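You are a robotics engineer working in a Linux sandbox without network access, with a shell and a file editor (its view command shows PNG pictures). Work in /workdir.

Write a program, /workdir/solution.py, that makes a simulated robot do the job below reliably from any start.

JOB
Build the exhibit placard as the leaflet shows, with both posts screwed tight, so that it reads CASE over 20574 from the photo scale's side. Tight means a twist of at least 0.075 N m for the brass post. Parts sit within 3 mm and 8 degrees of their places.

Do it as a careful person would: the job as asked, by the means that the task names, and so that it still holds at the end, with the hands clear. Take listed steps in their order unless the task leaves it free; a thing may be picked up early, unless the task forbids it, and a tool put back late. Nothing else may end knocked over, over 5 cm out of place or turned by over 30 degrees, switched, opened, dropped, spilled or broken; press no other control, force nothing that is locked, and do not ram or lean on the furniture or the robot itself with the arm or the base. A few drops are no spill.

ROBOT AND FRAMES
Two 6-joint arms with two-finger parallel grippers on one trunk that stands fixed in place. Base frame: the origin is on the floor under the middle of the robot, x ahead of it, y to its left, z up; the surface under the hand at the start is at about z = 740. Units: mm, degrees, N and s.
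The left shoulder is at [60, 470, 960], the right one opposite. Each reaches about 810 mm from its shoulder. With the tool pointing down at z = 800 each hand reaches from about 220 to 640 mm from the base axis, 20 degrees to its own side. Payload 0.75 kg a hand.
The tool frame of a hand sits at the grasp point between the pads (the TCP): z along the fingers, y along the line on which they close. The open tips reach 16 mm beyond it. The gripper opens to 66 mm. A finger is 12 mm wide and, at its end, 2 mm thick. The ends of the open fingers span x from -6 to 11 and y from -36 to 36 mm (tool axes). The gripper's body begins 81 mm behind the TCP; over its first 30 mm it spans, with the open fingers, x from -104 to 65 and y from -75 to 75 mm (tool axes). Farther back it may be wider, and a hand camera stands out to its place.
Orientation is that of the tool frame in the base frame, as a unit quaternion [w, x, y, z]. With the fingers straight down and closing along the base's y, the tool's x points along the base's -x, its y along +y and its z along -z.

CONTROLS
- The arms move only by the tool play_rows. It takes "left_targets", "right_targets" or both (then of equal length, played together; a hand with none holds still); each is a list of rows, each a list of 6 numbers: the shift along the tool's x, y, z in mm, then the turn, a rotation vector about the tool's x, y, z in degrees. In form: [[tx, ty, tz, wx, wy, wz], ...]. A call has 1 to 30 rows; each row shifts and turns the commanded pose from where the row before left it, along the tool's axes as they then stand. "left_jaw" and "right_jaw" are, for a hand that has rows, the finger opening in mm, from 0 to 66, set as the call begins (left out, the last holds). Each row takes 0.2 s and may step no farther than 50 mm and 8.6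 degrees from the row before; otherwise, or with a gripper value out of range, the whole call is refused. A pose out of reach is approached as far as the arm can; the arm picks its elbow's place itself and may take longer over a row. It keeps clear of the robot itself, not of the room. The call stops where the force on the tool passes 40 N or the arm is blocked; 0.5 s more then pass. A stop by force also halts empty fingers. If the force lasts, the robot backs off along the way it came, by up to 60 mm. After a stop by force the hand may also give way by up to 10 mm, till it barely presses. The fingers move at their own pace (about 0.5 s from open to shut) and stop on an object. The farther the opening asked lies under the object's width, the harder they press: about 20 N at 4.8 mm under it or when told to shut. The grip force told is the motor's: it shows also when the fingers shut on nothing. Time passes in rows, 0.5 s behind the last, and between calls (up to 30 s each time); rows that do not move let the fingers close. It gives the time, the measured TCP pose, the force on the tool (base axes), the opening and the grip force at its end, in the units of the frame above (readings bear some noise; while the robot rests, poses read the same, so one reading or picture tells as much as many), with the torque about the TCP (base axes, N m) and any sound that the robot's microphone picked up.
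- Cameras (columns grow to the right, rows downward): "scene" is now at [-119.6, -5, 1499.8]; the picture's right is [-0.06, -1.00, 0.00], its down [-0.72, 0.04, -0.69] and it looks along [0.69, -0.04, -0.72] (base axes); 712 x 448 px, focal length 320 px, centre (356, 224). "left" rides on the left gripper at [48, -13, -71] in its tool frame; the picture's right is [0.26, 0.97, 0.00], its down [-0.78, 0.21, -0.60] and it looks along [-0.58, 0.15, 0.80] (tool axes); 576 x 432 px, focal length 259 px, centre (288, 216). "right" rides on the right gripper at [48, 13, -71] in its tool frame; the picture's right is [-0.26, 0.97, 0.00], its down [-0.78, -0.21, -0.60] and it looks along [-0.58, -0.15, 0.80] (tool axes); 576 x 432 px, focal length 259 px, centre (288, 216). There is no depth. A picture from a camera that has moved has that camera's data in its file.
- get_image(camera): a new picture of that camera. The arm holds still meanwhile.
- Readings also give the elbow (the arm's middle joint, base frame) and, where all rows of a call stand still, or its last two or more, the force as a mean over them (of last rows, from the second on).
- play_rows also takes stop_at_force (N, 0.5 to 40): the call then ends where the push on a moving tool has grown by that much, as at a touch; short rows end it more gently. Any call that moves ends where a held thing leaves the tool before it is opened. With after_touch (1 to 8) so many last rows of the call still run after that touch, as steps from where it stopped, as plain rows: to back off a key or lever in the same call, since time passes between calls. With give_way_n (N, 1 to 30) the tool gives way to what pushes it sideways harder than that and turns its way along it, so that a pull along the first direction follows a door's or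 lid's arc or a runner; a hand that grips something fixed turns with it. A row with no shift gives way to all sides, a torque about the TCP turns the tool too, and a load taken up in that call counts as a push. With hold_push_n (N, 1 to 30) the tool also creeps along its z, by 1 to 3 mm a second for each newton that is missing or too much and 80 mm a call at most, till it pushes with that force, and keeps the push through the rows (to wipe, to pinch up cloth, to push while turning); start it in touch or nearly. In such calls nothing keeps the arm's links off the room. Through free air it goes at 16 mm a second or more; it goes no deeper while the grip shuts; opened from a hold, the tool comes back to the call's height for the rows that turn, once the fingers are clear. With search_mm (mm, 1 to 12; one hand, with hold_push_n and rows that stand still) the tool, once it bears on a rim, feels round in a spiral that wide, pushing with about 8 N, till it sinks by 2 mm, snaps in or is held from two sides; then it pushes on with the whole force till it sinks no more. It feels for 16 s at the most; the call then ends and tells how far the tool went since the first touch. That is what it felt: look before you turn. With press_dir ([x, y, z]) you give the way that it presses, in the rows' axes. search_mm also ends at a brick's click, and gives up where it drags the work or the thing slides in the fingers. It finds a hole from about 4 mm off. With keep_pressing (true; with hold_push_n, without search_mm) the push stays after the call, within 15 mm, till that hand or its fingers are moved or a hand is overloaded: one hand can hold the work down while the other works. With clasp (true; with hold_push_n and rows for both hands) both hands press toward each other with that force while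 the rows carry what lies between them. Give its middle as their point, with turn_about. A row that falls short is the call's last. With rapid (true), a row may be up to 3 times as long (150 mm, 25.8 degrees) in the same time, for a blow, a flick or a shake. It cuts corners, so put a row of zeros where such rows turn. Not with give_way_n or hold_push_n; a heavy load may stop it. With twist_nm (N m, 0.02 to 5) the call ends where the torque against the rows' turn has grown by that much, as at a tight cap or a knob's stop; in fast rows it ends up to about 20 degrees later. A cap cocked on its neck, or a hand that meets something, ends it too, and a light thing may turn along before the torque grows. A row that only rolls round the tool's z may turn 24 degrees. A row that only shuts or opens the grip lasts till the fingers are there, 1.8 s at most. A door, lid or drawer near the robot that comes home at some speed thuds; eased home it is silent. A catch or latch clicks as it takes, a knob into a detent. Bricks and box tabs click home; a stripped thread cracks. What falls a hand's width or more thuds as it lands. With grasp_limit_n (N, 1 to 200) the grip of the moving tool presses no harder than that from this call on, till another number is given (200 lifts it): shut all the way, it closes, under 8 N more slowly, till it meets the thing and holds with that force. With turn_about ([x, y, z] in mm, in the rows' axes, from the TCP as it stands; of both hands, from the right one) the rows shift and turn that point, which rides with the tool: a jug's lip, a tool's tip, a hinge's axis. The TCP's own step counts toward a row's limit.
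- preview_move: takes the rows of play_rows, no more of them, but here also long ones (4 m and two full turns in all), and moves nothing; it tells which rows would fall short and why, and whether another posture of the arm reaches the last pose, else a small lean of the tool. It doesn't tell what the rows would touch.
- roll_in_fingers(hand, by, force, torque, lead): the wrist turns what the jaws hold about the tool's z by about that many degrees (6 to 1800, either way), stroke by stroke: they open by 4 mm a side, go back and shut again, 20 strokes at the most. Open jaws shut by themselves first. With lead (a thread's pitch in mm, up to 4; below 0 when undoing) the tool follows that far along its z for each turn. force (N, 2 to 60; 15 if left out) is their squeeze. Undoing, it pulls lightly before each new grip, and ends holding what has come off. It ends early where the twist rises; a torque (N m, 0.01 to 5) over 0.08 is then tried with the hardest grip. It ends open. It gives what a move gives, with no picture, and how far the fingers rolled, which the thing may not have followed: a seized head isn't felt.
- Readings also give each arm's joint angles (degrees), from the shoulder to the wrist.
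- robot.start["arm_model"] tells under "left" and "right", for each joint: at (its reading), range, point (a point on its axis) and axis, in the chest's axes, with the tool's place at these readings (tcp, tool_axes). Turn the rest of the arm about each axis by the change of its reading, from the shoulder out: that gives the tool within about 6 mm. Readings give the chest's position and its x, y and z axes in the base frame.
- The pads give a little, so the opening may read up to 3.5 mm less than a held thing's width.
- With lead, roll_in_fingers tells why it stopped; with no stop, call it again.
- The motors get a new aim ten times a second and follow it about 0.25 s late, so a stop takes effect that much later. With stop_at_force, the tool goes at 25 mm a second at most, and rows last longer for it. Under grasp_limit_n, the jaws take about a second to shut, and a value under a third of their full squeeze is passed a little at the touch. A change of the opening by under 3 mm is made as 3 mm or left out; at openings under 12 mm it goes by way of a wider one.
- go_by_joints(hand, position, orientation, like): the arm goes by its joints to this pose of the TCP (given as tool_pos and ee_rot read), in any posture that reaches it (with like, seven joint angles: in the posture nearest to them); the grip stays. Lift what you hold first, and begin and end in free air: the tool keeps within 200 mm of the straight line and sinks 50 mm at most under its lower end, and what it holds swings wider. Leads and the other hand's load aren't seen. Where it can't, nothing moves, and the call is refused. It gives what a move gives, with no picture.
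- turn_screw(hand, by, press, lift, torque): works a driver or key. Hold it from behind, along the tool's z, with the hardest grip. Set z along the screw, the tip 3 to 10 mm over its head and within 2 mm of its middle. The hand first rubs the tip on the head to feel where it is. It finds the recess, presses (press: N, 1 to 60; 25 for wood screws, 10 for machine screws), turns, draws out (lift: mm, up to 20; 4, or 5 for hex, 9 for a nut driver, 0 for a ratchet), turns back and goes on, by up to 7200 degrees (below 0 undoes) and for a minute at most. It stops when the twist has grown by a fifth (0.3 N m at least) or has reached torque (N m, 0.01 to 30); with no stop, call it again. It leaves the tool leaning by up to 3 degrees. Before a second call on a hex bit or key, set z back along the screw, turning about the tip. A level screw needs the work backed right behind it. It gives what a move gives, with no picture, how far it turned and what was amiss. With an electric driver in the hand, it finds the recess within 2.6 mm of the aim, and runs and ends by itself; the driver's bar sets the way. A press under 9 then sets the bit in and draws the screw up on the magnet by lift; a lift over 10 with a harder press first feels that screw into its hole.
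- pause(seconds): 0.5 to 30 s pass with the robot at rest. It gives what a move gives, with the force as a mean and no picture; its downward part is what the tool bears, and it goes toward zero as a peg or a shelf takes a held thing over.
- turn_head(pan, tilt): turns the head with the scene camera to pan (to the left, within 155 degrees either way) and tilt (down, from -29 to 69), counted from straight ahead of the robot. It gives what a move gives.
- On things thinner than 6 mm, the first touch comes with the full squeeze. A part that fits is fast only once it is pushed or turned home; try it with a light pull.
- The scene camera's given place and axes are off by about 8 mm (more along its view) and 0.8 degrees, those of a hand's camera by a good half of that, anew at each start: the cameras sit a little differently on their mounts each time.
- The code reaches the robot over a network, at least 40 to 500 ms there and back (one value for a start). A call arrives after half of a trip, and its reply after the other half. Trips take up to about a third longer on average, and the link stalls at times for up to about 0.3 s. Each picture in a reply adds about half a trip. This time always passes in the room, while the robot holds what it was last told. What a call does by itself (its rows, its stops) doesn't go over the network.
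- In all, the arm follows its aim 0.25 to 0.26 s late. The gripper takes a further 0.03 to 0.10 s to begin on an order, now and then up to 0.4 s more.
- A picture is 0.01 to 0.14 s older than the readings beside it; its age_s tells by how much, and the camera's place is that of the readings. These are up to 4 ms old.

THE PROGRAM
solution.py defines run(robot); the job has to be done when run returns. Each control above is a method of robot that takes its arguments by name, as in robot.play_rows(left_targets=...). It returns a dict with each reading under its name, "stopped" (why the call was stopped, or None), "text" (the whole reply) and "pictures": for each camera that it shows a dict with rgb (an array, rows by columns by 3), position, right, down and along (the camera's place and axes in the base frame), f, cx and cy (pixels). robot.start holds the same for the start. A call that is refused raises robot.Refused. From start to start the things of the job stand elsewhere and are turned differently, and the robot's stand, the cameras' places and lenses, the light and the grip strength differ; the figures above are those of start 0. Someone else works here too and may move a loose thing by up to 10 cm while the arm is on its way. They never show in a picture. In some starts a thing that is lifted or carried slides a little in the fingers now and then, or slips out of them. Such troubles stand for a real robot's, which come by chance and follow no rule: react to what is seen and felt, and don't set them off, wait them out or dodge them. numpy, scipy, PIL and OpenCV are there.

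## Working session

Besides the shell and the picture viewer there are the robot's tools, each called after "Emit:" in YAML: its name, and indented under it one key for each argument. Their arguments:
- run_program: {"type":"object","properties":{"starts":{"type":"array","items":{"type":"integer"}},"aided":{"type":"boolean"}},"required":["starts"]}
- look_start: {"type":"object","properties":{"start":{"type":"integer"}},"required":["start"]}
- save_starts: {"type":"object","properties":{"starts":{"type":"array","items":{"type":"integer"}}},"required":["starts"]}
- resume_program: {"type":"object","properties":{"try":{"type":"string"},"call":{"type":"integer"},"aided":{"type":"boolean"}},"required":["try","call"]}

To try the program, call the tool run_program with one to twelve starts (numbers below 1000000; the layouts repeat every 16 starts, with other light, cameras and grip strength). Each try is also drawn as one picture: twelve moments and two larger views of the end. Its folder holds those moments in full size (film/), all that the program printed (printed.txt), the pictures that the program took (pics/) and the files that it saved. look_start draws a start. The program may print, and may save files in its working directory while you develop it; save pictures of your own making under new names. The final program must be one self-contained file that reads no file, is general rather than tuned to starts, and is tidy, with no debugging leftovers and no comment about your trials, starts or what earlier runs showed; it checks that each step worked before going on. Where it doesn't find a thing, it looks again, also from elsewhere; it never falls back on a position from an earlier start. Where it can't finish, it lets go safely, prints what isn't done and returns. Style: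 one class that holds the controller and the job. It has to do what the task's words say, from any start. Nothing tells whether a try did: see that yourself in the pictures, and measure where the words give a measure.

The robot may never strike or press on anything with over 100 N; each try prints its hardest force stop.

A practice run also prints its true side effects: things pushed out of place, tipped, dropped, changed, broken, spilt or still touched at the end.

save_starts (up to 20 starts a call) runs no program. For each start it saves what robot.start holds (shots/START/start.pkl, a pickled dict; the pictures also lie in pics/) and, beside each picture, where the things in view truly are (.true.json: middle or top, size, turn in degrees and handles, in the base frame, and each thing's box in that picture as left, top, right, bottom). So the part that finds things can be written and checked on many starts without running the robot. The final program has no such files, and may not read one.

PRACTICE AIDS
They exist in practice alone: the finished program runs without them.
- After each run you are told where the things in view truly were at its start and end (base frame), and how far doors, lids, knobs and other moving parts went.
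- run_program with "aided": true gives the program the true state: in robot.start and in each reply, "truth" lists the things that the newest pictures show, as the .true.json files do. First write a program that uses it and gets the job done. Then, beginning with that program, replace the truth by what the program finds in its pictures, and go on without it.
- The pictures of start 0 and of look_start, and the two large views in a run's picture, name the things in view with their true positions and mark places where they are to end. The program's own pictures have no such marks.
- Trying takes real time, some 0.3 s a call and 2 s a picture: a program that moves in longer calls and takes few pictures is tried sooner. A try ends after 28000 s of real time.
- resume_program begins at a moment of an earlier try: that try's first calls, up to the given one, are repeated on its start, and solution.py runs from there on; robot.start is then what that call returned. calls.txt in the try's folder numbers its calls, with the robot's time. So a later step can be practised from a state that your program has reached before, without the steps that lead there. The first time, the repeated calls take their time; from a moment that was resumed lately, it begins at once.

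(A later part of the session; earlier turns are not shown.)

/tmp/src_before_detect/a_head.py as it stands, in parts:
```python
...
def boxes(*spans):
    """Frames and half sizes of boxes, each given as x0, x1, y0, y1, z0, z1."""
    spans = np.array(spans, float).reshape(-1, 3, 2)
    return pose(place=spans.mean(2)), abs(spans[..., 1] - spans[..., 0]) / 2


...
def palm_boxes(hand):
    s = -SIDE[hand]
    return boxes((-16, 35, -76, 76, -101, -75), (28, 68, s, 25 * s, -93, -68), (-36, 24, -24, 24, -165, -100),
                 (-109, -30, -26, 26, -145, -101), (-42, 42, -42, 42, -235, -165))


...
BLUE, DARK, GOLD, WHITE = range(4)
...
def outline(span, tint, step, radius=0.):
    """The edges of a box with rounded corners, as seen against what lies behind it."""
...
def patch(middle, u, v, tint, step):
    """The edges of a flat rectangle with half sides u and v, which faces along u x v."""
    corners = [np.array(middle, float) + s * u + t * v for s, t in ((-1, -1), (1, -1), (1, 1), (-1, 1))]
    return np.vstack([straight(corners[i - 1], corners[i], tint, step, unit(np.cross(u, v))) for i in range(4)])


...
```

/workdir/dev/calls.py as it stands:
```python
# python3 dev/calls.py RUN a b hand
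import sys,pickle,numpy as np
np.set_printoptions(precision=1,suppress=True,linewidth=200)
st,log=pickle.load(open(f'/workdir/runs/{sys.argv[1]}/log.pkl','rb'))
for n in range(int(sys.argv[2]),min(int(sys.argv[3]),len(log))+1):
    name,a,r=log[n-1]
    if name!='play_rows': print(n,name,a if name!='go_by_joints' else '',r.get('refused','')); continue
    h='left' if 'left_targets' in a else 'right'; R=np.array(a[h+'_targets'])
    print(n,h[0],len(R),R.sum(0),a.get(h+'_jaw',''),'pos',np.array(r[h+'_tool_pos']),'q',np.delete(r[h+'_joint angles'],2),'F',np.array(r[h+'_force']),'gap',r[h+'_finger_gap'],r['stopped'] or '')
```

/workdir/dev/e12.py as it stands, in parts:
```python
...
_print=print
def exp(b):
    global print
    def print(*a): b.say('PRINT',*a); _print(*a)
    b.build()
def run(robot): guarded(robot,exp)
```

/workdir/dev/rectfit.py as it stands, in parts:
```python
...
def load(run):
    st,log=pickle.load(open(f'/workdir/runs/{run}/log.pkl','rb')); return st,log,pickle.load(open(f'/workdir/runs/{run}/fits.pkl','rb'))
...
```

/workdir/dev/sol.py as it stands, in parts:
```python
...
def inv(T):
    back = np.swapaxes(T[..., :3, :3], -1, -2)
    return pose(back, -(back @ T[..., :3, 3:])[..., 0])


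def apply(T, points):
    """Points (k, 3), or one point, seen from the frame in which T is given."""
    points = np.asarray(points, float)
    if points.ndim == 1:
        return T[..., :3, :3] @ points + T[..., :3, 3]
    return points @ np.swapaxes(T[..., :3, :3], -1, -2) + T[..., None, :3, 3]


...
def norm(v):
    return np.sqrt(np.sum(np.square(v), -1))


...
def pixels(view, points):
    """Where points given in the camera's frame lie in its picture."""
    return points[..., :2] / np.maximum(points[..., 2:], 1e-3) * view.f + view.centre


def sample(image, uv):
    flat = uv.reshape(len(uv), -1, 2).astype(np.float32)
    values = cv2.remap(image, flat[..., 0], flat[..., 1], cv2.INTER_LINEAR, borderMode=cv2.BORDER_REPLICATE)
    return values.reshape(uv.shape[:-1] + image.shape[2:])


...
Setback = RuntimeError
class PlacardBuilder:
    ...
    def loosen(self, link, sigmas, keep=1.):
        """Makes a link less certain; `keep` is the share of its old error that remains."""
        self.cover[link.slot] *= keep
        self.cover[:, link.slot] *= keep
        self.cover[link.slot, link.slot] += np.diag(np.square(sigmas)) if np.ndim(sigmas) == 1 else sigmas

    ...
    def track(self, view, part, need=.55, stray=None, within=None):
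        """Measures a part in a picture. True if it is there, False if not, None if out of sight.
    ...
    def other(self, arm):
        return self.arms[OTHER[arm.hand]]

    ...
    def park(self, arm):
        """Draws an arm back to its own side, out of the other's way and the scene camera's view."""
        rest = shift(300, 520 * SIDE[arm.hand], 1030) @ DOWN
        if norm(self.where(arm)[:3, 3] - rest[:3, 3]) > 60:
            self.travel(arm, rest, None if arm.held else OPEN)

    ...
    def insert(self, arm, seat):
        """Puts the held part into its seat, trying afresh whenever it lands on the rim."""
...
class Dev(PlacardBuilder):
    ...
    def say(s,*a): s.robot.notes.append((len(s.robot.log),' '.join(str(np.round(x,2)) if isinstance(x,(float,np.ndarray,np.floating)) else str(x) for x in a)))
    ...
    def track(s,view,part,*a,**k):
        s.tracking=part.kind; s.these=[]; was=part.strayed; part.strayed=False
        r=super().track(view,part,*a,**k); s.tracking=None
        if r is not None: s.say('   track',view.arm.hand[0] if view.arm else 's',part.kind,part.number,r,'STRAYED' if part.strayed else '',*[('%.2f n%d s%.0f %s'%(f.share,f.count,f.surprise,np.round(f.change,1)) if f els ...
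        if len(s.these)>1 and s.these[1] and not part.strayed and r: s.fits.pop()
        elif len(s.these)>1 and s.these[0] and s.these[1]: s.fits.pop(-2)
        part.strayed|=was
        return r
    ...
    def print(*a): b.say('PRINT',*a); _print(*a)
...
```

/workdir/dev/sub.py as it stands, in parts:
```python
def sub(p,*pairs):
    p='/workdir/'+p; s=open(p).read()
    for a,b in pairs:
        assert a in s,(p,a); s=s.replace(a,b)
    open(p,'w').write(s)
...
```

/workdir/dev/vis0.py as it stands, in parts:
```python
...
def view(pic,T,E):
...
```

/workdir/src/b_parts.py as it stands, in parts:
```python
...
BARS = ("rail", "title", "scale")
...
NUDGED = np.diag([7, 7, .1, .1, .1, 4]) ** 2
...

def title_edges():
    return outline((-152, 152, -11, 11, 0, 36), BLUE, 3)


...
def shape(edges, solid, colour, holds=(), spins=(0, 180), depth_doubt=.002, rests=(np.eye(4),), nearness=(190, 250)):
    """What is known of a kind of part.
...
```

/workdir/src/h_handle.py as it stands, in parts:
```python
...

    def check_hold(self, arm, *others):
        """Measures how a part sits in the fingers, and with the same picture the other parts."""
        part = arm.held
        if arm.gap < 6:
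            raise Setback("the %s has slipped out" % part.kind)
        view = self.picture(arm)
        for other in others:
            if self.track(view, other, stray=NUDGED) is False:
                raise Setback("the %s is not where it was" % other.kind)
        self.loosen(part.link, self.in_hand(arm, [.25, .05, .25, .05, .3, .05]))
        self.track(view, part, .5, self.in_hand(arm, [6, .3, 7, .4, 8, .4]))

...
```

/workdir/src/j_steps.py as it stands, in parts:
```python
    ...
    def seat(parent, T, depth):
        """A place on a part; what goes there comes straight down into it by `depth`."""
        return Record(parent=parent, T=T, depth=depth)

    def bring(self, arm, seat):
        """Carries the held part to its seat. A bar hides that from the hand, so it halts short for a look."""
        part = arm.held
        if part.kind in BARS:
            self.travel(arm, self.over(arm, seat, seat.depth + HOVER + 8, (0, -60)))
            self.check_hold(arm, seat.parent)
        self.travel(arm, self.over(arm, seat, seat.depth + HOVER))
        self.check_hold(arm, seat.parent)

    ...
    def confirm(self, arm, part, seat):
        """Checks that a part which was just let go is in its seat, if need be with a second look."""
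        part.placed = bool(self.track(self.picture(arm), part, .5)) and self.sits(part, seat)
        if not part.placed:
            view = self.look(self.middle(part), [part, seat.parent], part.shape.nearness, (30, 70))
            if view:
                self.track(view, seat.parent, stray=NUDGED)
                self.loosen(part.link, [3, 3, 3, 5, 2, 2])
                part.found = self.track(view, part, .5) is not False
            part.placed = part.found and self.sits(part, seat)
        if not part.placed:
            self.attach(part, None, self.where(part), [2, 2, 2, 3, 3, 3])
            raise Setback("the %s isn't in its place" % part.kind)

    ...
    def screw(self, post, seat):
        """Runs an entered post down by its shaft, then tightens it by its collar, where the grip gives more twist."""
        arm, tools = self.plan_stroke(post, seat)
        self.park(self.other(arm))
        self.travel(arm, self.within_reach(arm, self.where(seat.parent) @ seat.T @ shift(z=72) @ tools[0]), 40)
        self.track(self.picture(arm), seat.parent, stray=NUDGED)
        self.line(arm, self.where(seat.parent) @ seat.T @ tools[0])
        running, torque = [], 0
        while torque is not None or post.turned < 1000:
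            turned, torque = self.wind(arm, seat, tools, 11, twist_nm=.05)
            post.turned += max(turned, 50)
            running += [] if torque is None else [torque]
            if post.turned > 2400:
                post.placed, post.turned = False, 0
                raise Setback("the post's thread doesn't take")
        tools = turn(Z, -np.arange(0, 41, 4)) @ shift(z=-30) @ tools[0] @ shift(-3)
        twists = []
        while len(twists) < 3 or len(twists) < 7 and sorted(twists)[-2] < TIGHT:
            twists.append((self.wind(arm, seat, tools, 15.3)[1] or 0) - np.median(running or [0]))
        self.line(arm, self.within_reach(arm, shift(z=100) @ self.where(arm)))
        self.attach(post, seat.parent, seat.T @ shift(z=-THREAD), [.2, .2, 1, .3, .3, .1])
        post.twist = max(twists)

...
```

```bash
cd /workdir && grep -v "   track\|ADOPT\|truth" runs/020_start1/notes.txt | cut -c1-200 | head -110
```

```text
19 >> survey t=32
62 TILES [(8, 'A', '0.76'), (9, 'E', '0.82'), (10, 'S', '0.42'), (11, 'C', '0.43'), (12, '7', '0.64'), (13, '0', '0.38'), (14, '2', '0.43'), (15, '5', '0.39'), (16, '4', '0.52')]
62 PLAN title 3 left w 22 lean -28 off 0 take 3.0 give 1.3 station [590. 488.] -56
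62 >> pick ('title', 3) t=148
71 >> set_down t=164
79 >> put ('post', 7) t=180
79 PLAN post 7 right w 11 lean -50 off 0 take 1.3 give inf station [330.   0.] 70
79 >> pick ('post', 7) t=180
91 PLAN post 7 left w 16 lean -40 off 0 take 0.8 give 0.8 
91 >> pick ('post', 7) t=205
115 PECK post 3.8 aim [ 0. -8.] hover [ 0.2  -7.98  7.93] seen [ 1.35 -6.48  3.84  0.22  0.05 -0.04] F [-0.2 -2.2  7.9]
125 PECK post -0.0 aim [0. 0.] hover [-0.95 -1.43  5.8 ] seen [ 1.8  -0.66 -0.05  0.08  0.27 -0.54] F [-2.6  0.2  7.6]
128 >> confirm ('post', 7) t=263
129 PUT post [  1.93  -0.92  -0.16  -2.53   0.37 149.42]
129 >> screw ('post', 7) t=263
144 WIND left n 42 328 0.11 before [(-177.0, 760.0)] [([474.0, 52.0], -87.0)]
154 WIND left n 42 328 0.05 before [(-143.0, 759.0)] [([474.0, 53.0], -87.0)]
162 WIND left n 42 328 0.07 before [(-111.0, 758.0)] [([474.0, 53.0], -87.0)]
171 WIND left n 42 328 0.09 before [(-78.0, 757.0)] [([474.0, 53.0], -87.0)]
176    <play_rows> stopped in row 17 (left hand): the torque grew by the amount asked; the commanded pose is now the measured one
178 WIND left n 42 128 None before [(-46.0, 756.0)] [([473.0, 53.0], -87.0)]
187 WIND left n 11 40 0.15 before [(-164.0, 756.0)] [([473.0, 53.0], -86.0)]
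195 WIND left n 11 40 0.12 before [(-176.0, 756.0)] [([473.0, 53.0], -86.0)]
203 WIND left n 11 40 0.1 before [(-176.0, 756.0)] [([473.0, 53.0], -86.0)]
209 WIND left n 11 40 0.13 before [(-176.0, 756.0)] [([473.0, 53.0], -86.0)]
216 WIND left n 11 40 0.18 before [(-176.0, 756.0)] [([473.0, 53.0], -86.0)]
223 WIND left n 11 40 0.14 before [(-176.0, 756.0)] [([473.0, 53.0], -86.0)]
231 WIND left n 11 40 0.15 before [(-176.0, 756.0)] [([473.0, 53.0], -86.0)]
232 SCREWED 1440.0 0.100
232 >> put ('post', 6) t=500
232 PLAN post 6 right w 16 lean -30 off 0 take 1.9 give 0.4 
232 >> pick ('post', 6) t=500
256 PECK post 3.6 aim [ 0. -8.] hover [ 0.25 -6.63  8.6 ] seen [-2.11 -7.18  3.55  0.25  0.61  0.14] F [-2.4 -1.5  6.1]
266 PECK post 4.0 aim [0. 0.] hover [0.52 0.05 8.09] seen [-2.64  2.67  3.95  0.44  0.63 -0.44] F [-2.4 -2.   5.6]
276 PECK post 0.5 aim [ 1.32 -1.34] hover [ 1.11 -0.13  7.79] seen [ 2.74 -0.98  0.49 -0.09 -0.   -0.08] F [-1.  -2.3  5.7]
279 >> confirm ('post', 6) t=570
280 PUT post [  2.71  -1.03   0.52  -2.5    0.58 164.91]
280 >> screw ('post', 6) t=570
293 WIND right n 41 320 0.06 before [(17.0, 760.0)] [([472.0, 53.0], -87.0)]
302 WIND right n 41 320 0.08 before [(58.0, 759.0)] [([472.0, 53.0], -87.0)]
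313 WIND right n 41 320 0.07 before [(99.0, 758.0)] [([472.0, 53.0], -87.0)]
322 WIND right n 41 320 0.11 before [(140.0, 757.0)] [([472.0, 53.0], -87.0)]
331 WIND right n 41 320 0.12 before [(-177.0, 757.0)] [([471.0, 52.0], -87.0)]
337    <play_rows> stopped in row 3 (right hand): the torque grew by the amount asked; the commanded pose is now the measured one
339 WIND right n 41 8 None before [(23.0, 756.0)] [([471.0, 52.0], -87.0)]
348 WIND right n 11 40 0.11 before [(23.0, 756.0)] [([471.0, 52.0], -87.0)]
357 WIND right n 11 40 0.23 before [(16.0, 756.0)] [([471.0, 52.0], -87.0)]
366 WIND right n 11 40 0.15 before [(16.0, 756.0)] [([471.0, 52.0], -87.0)]
375 WIND right n 11 40 0.15 before [(16.0, 756.0)] [([471.0, 52.0], -87.0)]
384 WIND right n 11 40 0.21 before [(16.0, 756.0)] [([471.0, 52.0], -87.0)]
385 SCREWED 1650.0 0.150
385 >> put ('number', 14) t=800
385 PLAN number 14 left w 12 lean -10 off 0 take 0.1 give 0.1 
385 >> pick ('number', 14) t=800
409 PECK number -0.4 aim [0. 0.] hover [ 0.19  0.38 16.39] seen [ 0.79  0.69 -0.42 -0.07 -0.22 -0.06] F [ 0.   0.6 11.9]
412 >> confirm ('number', 14) t=849
413 PUT number [ 0.73  0.57 -0.26  0.2  -0.2   0.13]
413 >> put ('number', 13) t=849
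413 PLAN number 13 left w 12 lean -0 off 0 take 0.2 give 0.0 
413 >> pick ('number', 13) t=849
438 PECK number -0.2 aim [0. 0.] hover [ 0.44  0.52 14.93] seen [ 0.92  1.16 -0.3   0.05 -0.23 -0.05] F [-4.9  4.5 10. ]
441 >> confirm ('number', 13) t=895
442 PUT number [ 0.54  0.15 -0.21 -0.57 -0.21 -1.25]
442 >> put ('number', 15) t=895
442 PLAN number 15 left w 12 lean -10 off 0 take 0.0 give 0.4 
442 >> pick ('number', 15) t=895
466 PECK number 10.4 aim [0. 0.] hover [-0.36 -0.29 13.68] seen [ 0.93  1.06 10.22  0.18 -0.45  0.16] F [-3.9  5.3  6.3]
478 PECK number -0.1 aim [-0.47 -0.53] hover [-0.34 -1.03 15.7 ] seen [ 0.19  0.21 -0.15 -0.   -0.17 -0.3 ] F [-3.3  3.3  8.9]
481 >> confirm ('number', 15) t=952
482 PUT number [ 0.13 -0.7  -0.03 -0.96 -0.3  -0.39]
482 >> put ('number', 12) t=952
482 PLAN number 12 left w 12 lean 20 off 0 take 0.5 give 1.2 
482 >> pick ('number', 12) t=952
505 PECK number -0.6 aim [0. 0.] hover [-0.55 -0.22 14.72] seen [ 0.78  0.31 -0.68 -0.21 -0.28  0.29] F [-3.4  4.   6.1]
508 >> confirm ('number', 12) t=994
509 PUT number [ 0.81 -0.06 -0.36 -0.19  0.01 -0.21]
509 >> put ('number', 16) t=994
509 PLAN number 16 left w 40 lean -45 off 26 take 6.2 give inf station [456. 517.] -37
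509 >> pick ('number', 16) t=994
518 >> set_down t=1010
526 PLAN number 16 left w 12 lean -40 off 0 take 0.8 give 2.2 
526 >> pick ('number', 16) t=1027
551 PECK number 0.1 aim [0. 0.] hover [-0.14  0.14 16.26] seen [ 0.62  0.88 -0.06  0.02 -0.54 -0.12] F [-9.3  9.1  8.9]
554 >> confirm ('number', 16) t=1077
555 PUT number [ 0.41  0.43  0.21 -0.82 -1.17 -0.61]
555 >> put ('rail', 2) t=1077
555 PLAN rail 2 left w 24 lean -14 off 0 take 1.2 give 0.3 
555 >> pick ('rail', 2) t=1077
602 PECK rail 0.8 aim [0. 0.] hover [ 0.6  -0.08 89.25] seen [ 0.66  1.32  0.32  0.08 -0.21 -0.06] F [-3.1  3.6  9.5]
605 >> confirm ('rail', 2) t=1138
606 PUT rail [ 0.44  1.22  0.1  -0.11 -0.05 -0.06]
606 >> put ('letter', 11) t=1138
606 PLAN letter 11 left w 12 lean -20 off 0 take 0.2 give 0.3 
606 >> pick ('letter', 11) t=1138
617 PRINT Setback: the rail is not where it was.
617 >> recover t=1160
618 >> survey t=1164
620 TILES [(8, 'A', '0.76'), (9, 'E', '0.82'), (10, 'S', '0.42'), (11, 'C', '0.97'), (12, '7', '1.66'), (13, '0', '0.53'), (14, '2', '1.28'), (15, '5', '1.13'), (16, '4', '1.39')]
620 >> put ('letter', 11) t=1168
620 PLAN letter 11 left w 12 lean -20 off 0 take 0.0 give 0.2 
622 PRINT Setback: the rail is not where it was.
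622 >> recover t=1175
623 >> survey t=1178
625 TILES [(8, 'A', '0.76'), (9, 'E', '0.82'), (10, 'S', '0.42'), (11, 'C', '0.97'), (12, '7', '1.66'), (13, '0', '0.53'), (14, '2', '1.28'), (15, '5', '1.13'), (16, '4', '1.39')]
625 >> put ('letter', 11) t=1182
625 PLAN letter 11 left w 12 lean -20 off 0 take 0.0 give 0.2 
629 PRINT Setback: the rail is not where it was.
629 >> recover t=1190
630 >> survey t=1193
632 TILES [(8, 'A', '0.76'), (9, 'E', '0.82'), (10, 'S', '0.42'), (11, 'C', '0.97'), (12, '7', '1.66'), (13, '0', '0.53'), (14, '2', '1.28'), (15, '5', '1.13'), (16, '4', '1.39')]
```

```bash
cd /workdir; sed -n '/^30[2-9] \|^31[0-9] \|^32[0-4] /p' runs/020_start0/notes.txt | cut -c1-200; python3 dev/calls.py 020_start0 313 324; sed -n '/^60[5-9] \|^61[0-9] /p' runs/020_start1/notes.txt | cut -c1-200; rm -f v/*.png; python3 dev/show.py 020_start1 612-617 2 1
```

```text
302 SCREWED 1448.0 0.150
302 >> put ('number', 14) t=663
302 PLAN number 14 left w 12 lean -0 off 0 take 0.0 give 0.2 
302 >> pick ('number', 14) t=663
307    track l number 14 True  1.00 n90 s0 [ 0.3  0.4 -0.4  0.1 -0.1 -0.1]
309    track l number 14 True  1.00 n90 s1 [-0.3  0.1 -1.  -0.1 -0.1  0.1]
313    track l number 14 True  0.98 n43 s0 [-0.1  0.  -0.6  0.  -0.2  0.1]
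316    track l base 0 True  0.77 n110 s1 [-0.9 -0.7 -0.6  0.2  0.1  0.1] 0.77 n110 s1 [-0.9 -0.6 -0.5  0.3  0.1  0.1]
316    track l number 14 True  1.00 n44 s0 [-0.   0.1 -0.2  0.  -0.  -0. ]
318    track l base 0 True  0.83 n104 s1 [-0.3  0.3 -0.2  0.2 -0.   0.1] 0.82 n103 s1 [-0.3  0.3 -0.1  0.2 -0.   0.1]
318    track l number 14 True  1.00 n44 s0 [-0.1 -0.  -0.2 -0.  -0.   0. ]
324    track l base 0 True  0.85 n104 s1 [-0.3  0.5 -0.4  0.2  0.   0.1] 0.84 n103 s1 [-0.3  0.6 -0.3  0.2  0.   0.1]
324    track l number 14 True  1.00 n26 s0 [-0.1  0.  -0.1 -0.   0.   0. ]
324    truth [473.0, 71.0, 784.0] yaw -96.0 tilt 1 [759.0, 809.0] est [477.07  74.45 782.82] -96 0
324 PECK number 5.9 aim [0. 0.] hover [-0.5   0.13 16.01] seen [ 0.9   0.89  5.91  0.23 -0.01 -0.14] F [ 2.1 -2.3  9.7]
313 get_image {'camera': 'left'} 
314 l 16 [  -8.6 -136.4 -175.1    0.     0.2  -84.1]  pos [390.3 161.  988.1] q [ 44.1  18.8  78.3  -2.2  82.5 122.1] F [-3.6  5.5 -2.4] gap 10.9 
315 l 15 [ 83.3 -86.6 168.9   0.3   0.3  -5.1]  pos [472.5  70.3 822.1] q [ 44.8  54.7  47.6  -2.1  77.2 128.6] F [-6.8  7.3  0.4] gap 10.9 
316 get_image {'camera': 'left'} 
317 l 2 [-7.   1.   9.7 -0.5 -0.6  0.1]  pos [473.3  70.7 816.4] q [ 44.7  55.1  47.7  -2.1  76.6 128.1] F [ 1.  -1.1  0.9] gap 10.9 
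318 get_image {'camera': 'left'} 
319 l 2 [  1.3  -2.4 -12.2   1.4   1.1  -0.8]  pos [472.4  72.2 811.6] q [ 44.7  54.7  49.5  -2.2  75.  128.6] F [ 7.4 -7.5 -1.8] gap 10.9 
320 l 3 [ 0.8  8.  21.5 -1.6 -1.2  0.6]  pos [471.8  72.4 807.4] q [ 44.7  54.9  49.9  -2.2  74.4 128.7] F [ 0.8 -0.5  2. ] gap 10.9 
321 l 3 [ 2.8 -3.8 -0.4  0.8  0.6  0.5]  pos [471.8  71.  803.2] q [ 44.9  55.5  49.5  -2.3  74.2 128.7] F [-3.7  4.2  1.3] gap 10.9 
322 l 3 [-5.1  1.4  8.1 -0.8 -0.3 -0.4]  pos [472.5  71.  801.6] q [ 44.8  55.7  49.6  -2.3  73.9 128.5] F [-2.1  0.2  4.7] gap 10.9 
323 l 3 [ 0.1  0.2  4.  -0.   0.  -0. ]  pos [473.1  70.8 801.4] q [ 44.8  55.7  49.6  -2.4  73.7 128.5] F [ 2.1 -2.3  9.7] gap 10.9 
324 get_image {'camera': 'left'} 
605 >> confirm ('rail', 2) t=1138
606    track l rail 2 True  0.89 n185 s0 [-0.4 -0.2 -0.4 -0.2  0.2  0. ]
606    truth [492.0, 52.0, 815.0] yaw -87.0 tilt 0 [806.0, 824.0] est [488.9   54.16 815.09] -87 0
606 PUT rail [ 0.44  1.22  0.1  -0.11 -0.05 -0.06]
606 >> put ('letter', 11) t=1138
606 PLAN letter 11 left w 12 lean -20 off 0 take 0.2 give 0.3 
606 >> pick ('letter', 11) t=1138
608    track l letter 11 True  0.90 n81 s0 [-0.2  0.3 -0.1 -0.2  0.   0. ] 0.92 n83 s0 [-0.2  0.3 -0.  -0.2  0.   0.1]
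610    track l letter 11 True  0.88 n79 s1 [ 0.4 -0.4 -0.7 -0.1 -0.  -0.2] 0.91 n82 s0 [ 0.5 -0.4 -0.8 -0.1 -0.  -0.5]
614    track l letter 11 True  0.94 n51 s1 [ 0.4 -0.  -0.5  0.2 -0.1 -0.2]
617    track l rail 2 False  0.52 n25 s0 [-0.3 -0.  -0.3  0.  -0.  -0. ] 0.52 n25 s0 [-0.3 -0.  -0.2  0.  -0.  -0. ]
617 PRINT Setback: the rail is not where it was.
617 >> recover t=1160
618 >> survey t=1164
[614, 617]
```

View /workdir/v/a.png

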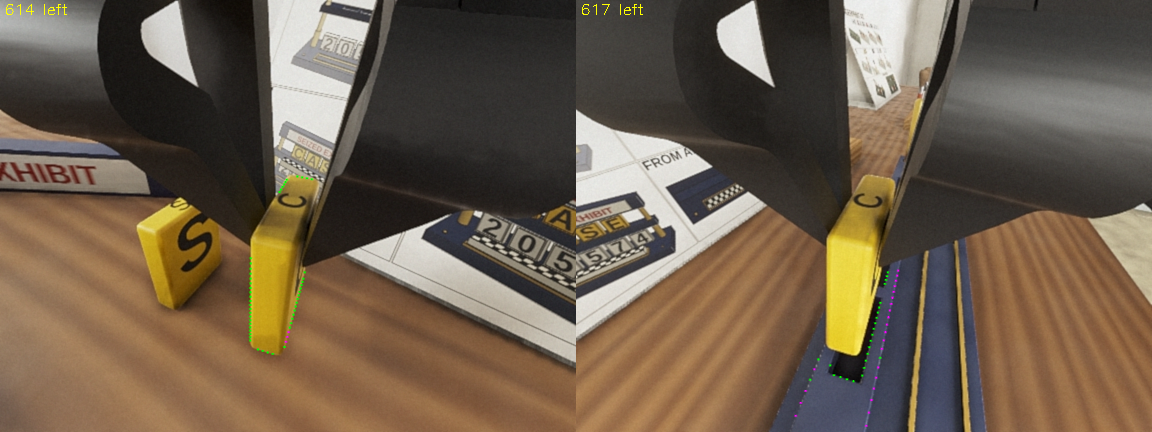

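```bash
cd /workdir && rm -f v/*.png; python3 dev/show.py 020_start0 318,324 2 1; ls runs/020_start0/film runs/020_start0 | head -40; python3 - <<'EOF'
import pickle,numpy as np
from scipy.spatial.transform import Rotation as R
st,log=pickle.load(open('runs/020_start0/log.pkl','rb'))
for i,(n,a,r) in enumerate(log):
    if n=='get_image' and a['camera']=='scene': print(i+1,end=' ')
r=log[322][2]; w,x,y,z=r['left_ee_rot']; print(R.from_quat([x,y,z,w]).as_matrix().round(2))
EOF
```

```text
[318, 324]
runs/020_start0:
calls.txt
film
film.png
fits.pkl
glyphs.pkl
log.pkl
notes.txt
pics
printed.txt
solution.py

runs/020_start0/film:
00_0s.png
01_87s.png
02_246s.png
03_490s.png
04_833s.png
05_1143s.png
06_1554s.png
07_2185s.png
08_2454s.png
09_2622s.png
10_2916s.png
11_3363s.png
22 459 481 503 644 986 1143 1296 1444 1587 1730 1871 2009 2152 2289 2432 [[-0.12 -0.99  0.04]
 [-0.99  0.12  0.02]
 [-0.02 -0.04 -1.  ]]
```

View /workdir/v/a.png

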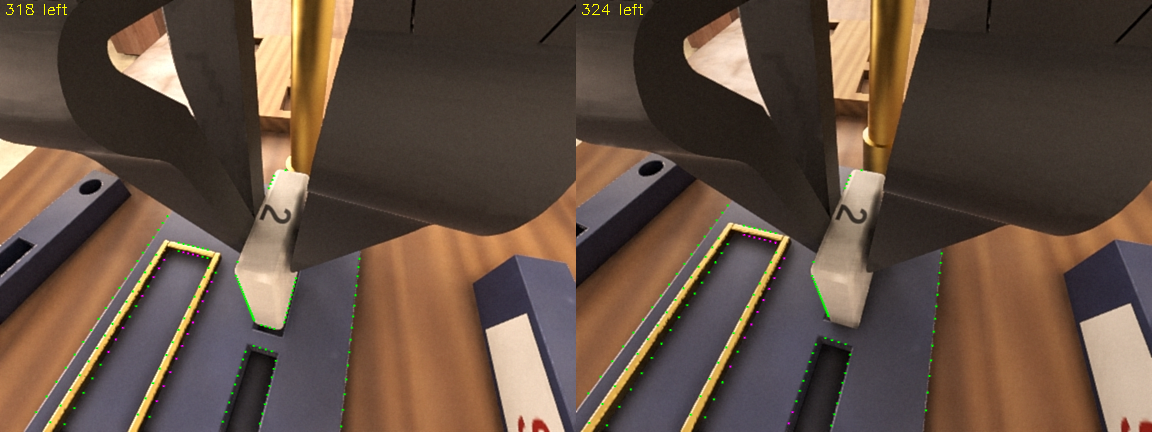

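```bash
cd /workdir && cat > dev/rect.py <<'EOF'
import sys,pickle,numpy as np,cv2
sys.path.insert(0,'dev'); from sol import *
ims=[]
for run in sys.argv[2:]:
    st,log=pickle.load(open(f'runs/{run}/log.pkl','rb')); fits=pickle.load(open(f'runs/{run}/fits.pkl','rb'))
    for f in fits:
        name,a,r=log[f['n']-1]
        if f['kind']!=sys.argv[1] or a['camera']=='scene' or f['share']<.8: continue
        T=f['T']; eye=inv(T)[:3,3]; s=np.sign(eye[1]); v=Record(f=f['f'],centre=f['centre']); im=r['pictures'][a['camera']]['rgb']
        if abs(eye[1])/norm(eye)<.35 or len(f['uv'])<150: continue
        x,z=np.meshgrid(np.arange(-160,160,.25),np.arange(40,-4,-.25))
        A=sample(im,pixels(v,apply(T,np.stack([x,s*11+0*x,z],-1))))
        x,y=np.meshgrid(np.arange(-160,160,.25),np.arange(14,-14,-.25))
        B=sample(im,pixels(v,apply(T,np.stack([x,y,36+0*x],-1))))
        g=A[...,0].astype(float); row=g[(40-27)*4:(40-26)*4].mean(0); w=np.flatnonzero(row[40:-40]>.6*np.percentile(row,70))
        col=np.percentile(g[:,300:980],80,axis=1)[20:-20]; h=np.flatnonzero(col>.6*col.max())
        print(run,f['n'],'%.2f'%f['share'],eye.round(),'x',(w[[0,-1]]+40)*.25-160,'z',40-(h[[0,-1]]+20)*.25)
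        ims.append(np.vstack([B,A]))
cv2.imwrite('v/a.png',np.vstack(ims[:3])[:,:,::-1])
EOF
rm -f v/*.png; python3 dev/rect.py title 020_start0 020_start1 019_start2 019_start9 019_start11 019_start1
```

```text
Traceback (most recent call last):
  File "/workdir/dev/rect.py", line 19, in <module>
    cv2.imwrite('v/a.png',np.vstack(ims[:3])[:,:,::-1])
                          ~~~~~~~~~^^^^^^^^^
ValueError: need at least one array to concatenate
```

View /workdir/v/a.png

```text
The path /workdir/v/a.png does not exist. Please provide a valid path.
```

```bash
cd /workdir && sed -i "s/if abs(eye\[1\])\/norm(eye)<.35 or len(f\['uv'\])<150: continue/print(run,f['n'],eye.round(),len(f['uv']))\n        if abs(eye[1])\/norm(eye)<.2 or len(f['uv'])<100: continue/; s/f\['share'\]<.8/f['share']<.6/" dev/rect.py && python3 dev/rect.py title 020_start0 020_start1 019_start2 019_start9 019_start11 019_start1 $(ls runs | grep "^01[67]") 2>&1 | tail -50
```

```text
019_start11 52 0.69 [  11. -113.  154.] x [-150.    125.75] z [32.25  3.  ]
019_start11 54 [ 73. -70. 149.] 66
019_start11 62 [-205.    8.  118.] 75
019_start11 66 [-192.  -25.  132.] 67
019_start11 68 [-199.   -1.  125.] 133
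019_start11 70 [ 60. -82. 161.] 69
019_start11 72 [ 75. -58. 168.] 142
019_start11 72 1.00 [ 75. -58. 168.] x [-150.    125.75] z [31.75  1.25]
019_start11 74 [100. -66. 168.] 121
019_start11 74 1.00 [100. -66. 168.] x [-150.    125.25] z [31.75  1.25]
019_start1 41 [149.  31. 198.] 225
019_start1 62 [123. -19. 154.] 158
019_start1 66 [-247.  -13.  136.] 55
016_start10 577 [ 46. -12. 184.] 142
016_start10 579 [ 28.  -5. 151.] 131
016_start10 585 [ 14.  14. 132.] 67
016_start10 588 [ 16.  15. 134.] 58
016_start10 596 [-67. -14. 157.] 137
016_start10 598 [-62. -16. 112.] 132
016_start10 602 [-56. -15.  89.] 111
016_start10 604 [-56. -15.  90.] 109
016_start10 606 [-56. -15.  90.] 108
016_start10 614 [-56. -15.  90.] 108
016_start10 616 [-56. -15.  90.] 107
016_start10 625 [-57. -15.  89.] 106
016_start10 627 [-57. -15.  89.] 106
016_start10 636 [-57. -15.  89.] 105
016_start10 642 [-57. -15.  89.] 105
016_start10 646 [-67. -17. 144.] 128
016_start15 400 [-99.  23. 129.] 153
016_start15 402 [-81.  15.  95.] 129
016_start15 408 [-69.  13.  71.] 119
016_start15 410 [-69.  13.  71.] 119
016_start15 412 [-69.  13.  71.] 119
016_start15 421 [-69.  13.  67.] 113
016_start15 426 [-69.  12.  67.] 112
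016_start15 430 [-96.  14. 110.] 142
017_start0 428 [115. -27. 114.] 159
017_start0 430 [ 93. -21.  78.] 159
017_start0 434 [ 79. -15.  59.] 97
017_start0 459 [106. -14. 105.] 150
017_start2 416 [118.  -8. 119.] 153
017_start2 418 [ 92. -10.  84.] 151
017_start2 422 [ 76. -10.  81.] 112
017_start2 424 [ 79. -10.  79.] 115
017_start2 426 [ 79. -10.  80.] 115
017_start2 428 [ 79. -10.  80.] 115
017_start2 437 [ 79. -10.  80.] 115
017_start2 443 [ 80. -10.  78.] 113
017_start2 447 [111. -12. 120.] 145
```

View /workdir/v/a.png

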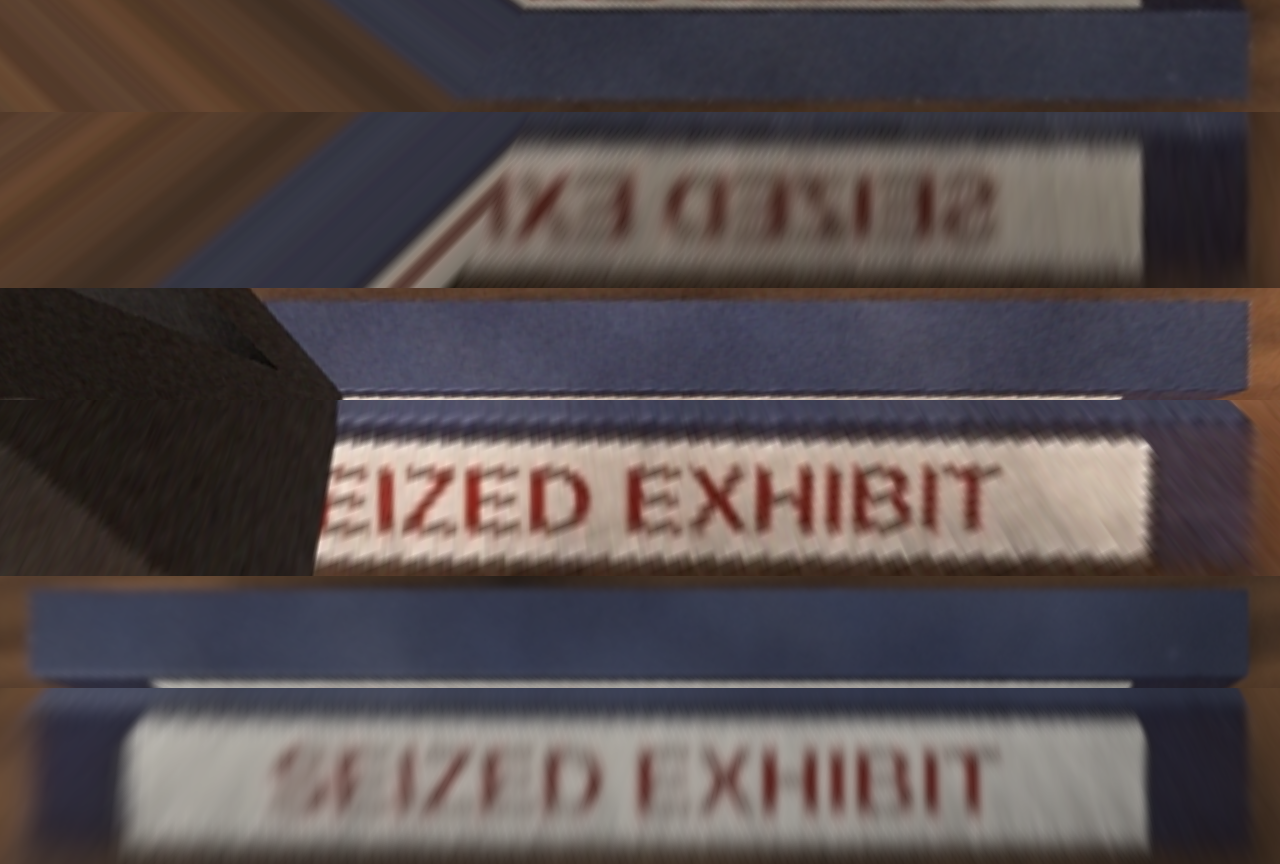

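```bash
cd /workdir && cat dev/sub.py && python3 - <<'EOF'
import sys; sys.path.insert(0,'dev'); from sub import *
sub('src/a_head.py',("""    return boxes((-16, 35, -76, 76, -101, -75), (28, 68, s, 25 * s, -93, -68), (-36, 24, -24, 24, -165, -100),
                 (-109, -30, -26, 26, -145, -101), (-42, 42, -42, 42, -235, -165))""",
"""    return boxes((-16, 35, -76, 76, -101, -75), (28, 68, s, 25 * s, -93, -68), (-50, 50, -60, 60, -125, -81),
                 (-80, -50, -46, 46, -145, -87), (-109, -80, -30, 30, -145, -93), (-42, 42, -42, 42, -235, -125))"""))
sub('src/b_parts.py',("""    return outline((-152, 152, -11, 11, 0, 36), BLUE, 3)
""","""    labels = np.vstack([patch((0, 11.2 * s, 18), -126 * s * X, 14.5 * Z, WHITE, 5) for s in (-1, 1)])
    labels[:, 8] = -.25
    return np.vstack([outline((-152, 152, -11, 11, 0, 36), BLUE, 3), labels])
"""),("def title_edges():\n",'def title_edges():\n    """The bar\'s outline and its two labels, which don\'t count in a grazing view."""\n'))
sub('src/h_handle.py',("""    def check_hold(self, arm, *others):
        \"\"\"Measures how a part sits in the fingers, and with the same picture the other parts.\"\"\"""",
"""    def check_hold(self, arm, seat=None):
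        \"\"\"Measures how a part sits in the fingers, and with the same picture where its seat is.\"\"\""""),
("""        for other in others:
            if self.track(view, other, stray=NUDGED) is False:
                raise Setback("the %s is not where it was" % other.kind)
""","""        if seat and self.track(view, self.base, .45, NUDGED) is False and part.failures < 3:
            raise Setback("the base is not where it was")
        if seat and seat.parent is not self.base:
            self.track(view, seat.parent, .35)
"""))
for f in('src/h_handle.py','src/j_steps.py'):
    s=open(f).read().replace("self.check_hold(arm, seat.parent)","self.check_hold(arm, seat)"); open(f,'w').write(s)
sub('src/j_steps.py',("""        part = arm.held
        if part.kind in BARS:
""","""        self.park(self.other(arm))
        if arm.held.kind in BARS:
"""),("""                self.track(view, seat.parent, stray=NUDGED)
                self.loosen(part.link, [3""","""                self.track(view, self.base, stray=NUDGED)
                self.loosen(part.link, [3"""),("[part, seat.parent], part.shape.nearness","[part, self.base], part.shape.nearness"))
sub('dev/e12.py',("""    def print(*a): b.say('PRINT',*a); _print(*a)
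""","""    seen=[]
    def print(*a):
        b.say('PRINT',*a); seen.append(a)
        if seen.count(a)==1: _print(*a)
        if seen.count(a)>=3 or len(seen)>7: raise KeyError('enough')
"""))
EOF
python3 dev/build.py dev/e12.py && python3 -c "import solution"
```

```text
def sub(p,*pairs):
    p='/workdir/'+p; s=open(p).read()
    for a,b in pairs:
        assert a in s,(p,a); s=s.replace(a,b)
    open(p,'w').write(s)
def cut(p,a,b,new):
    p='/workdir/'+p; s=open(p).read(); i=s.index(a); j=s.index(b,i) if b else len(s); open(p,'w').write(s[:i]+new+s[j:])
```

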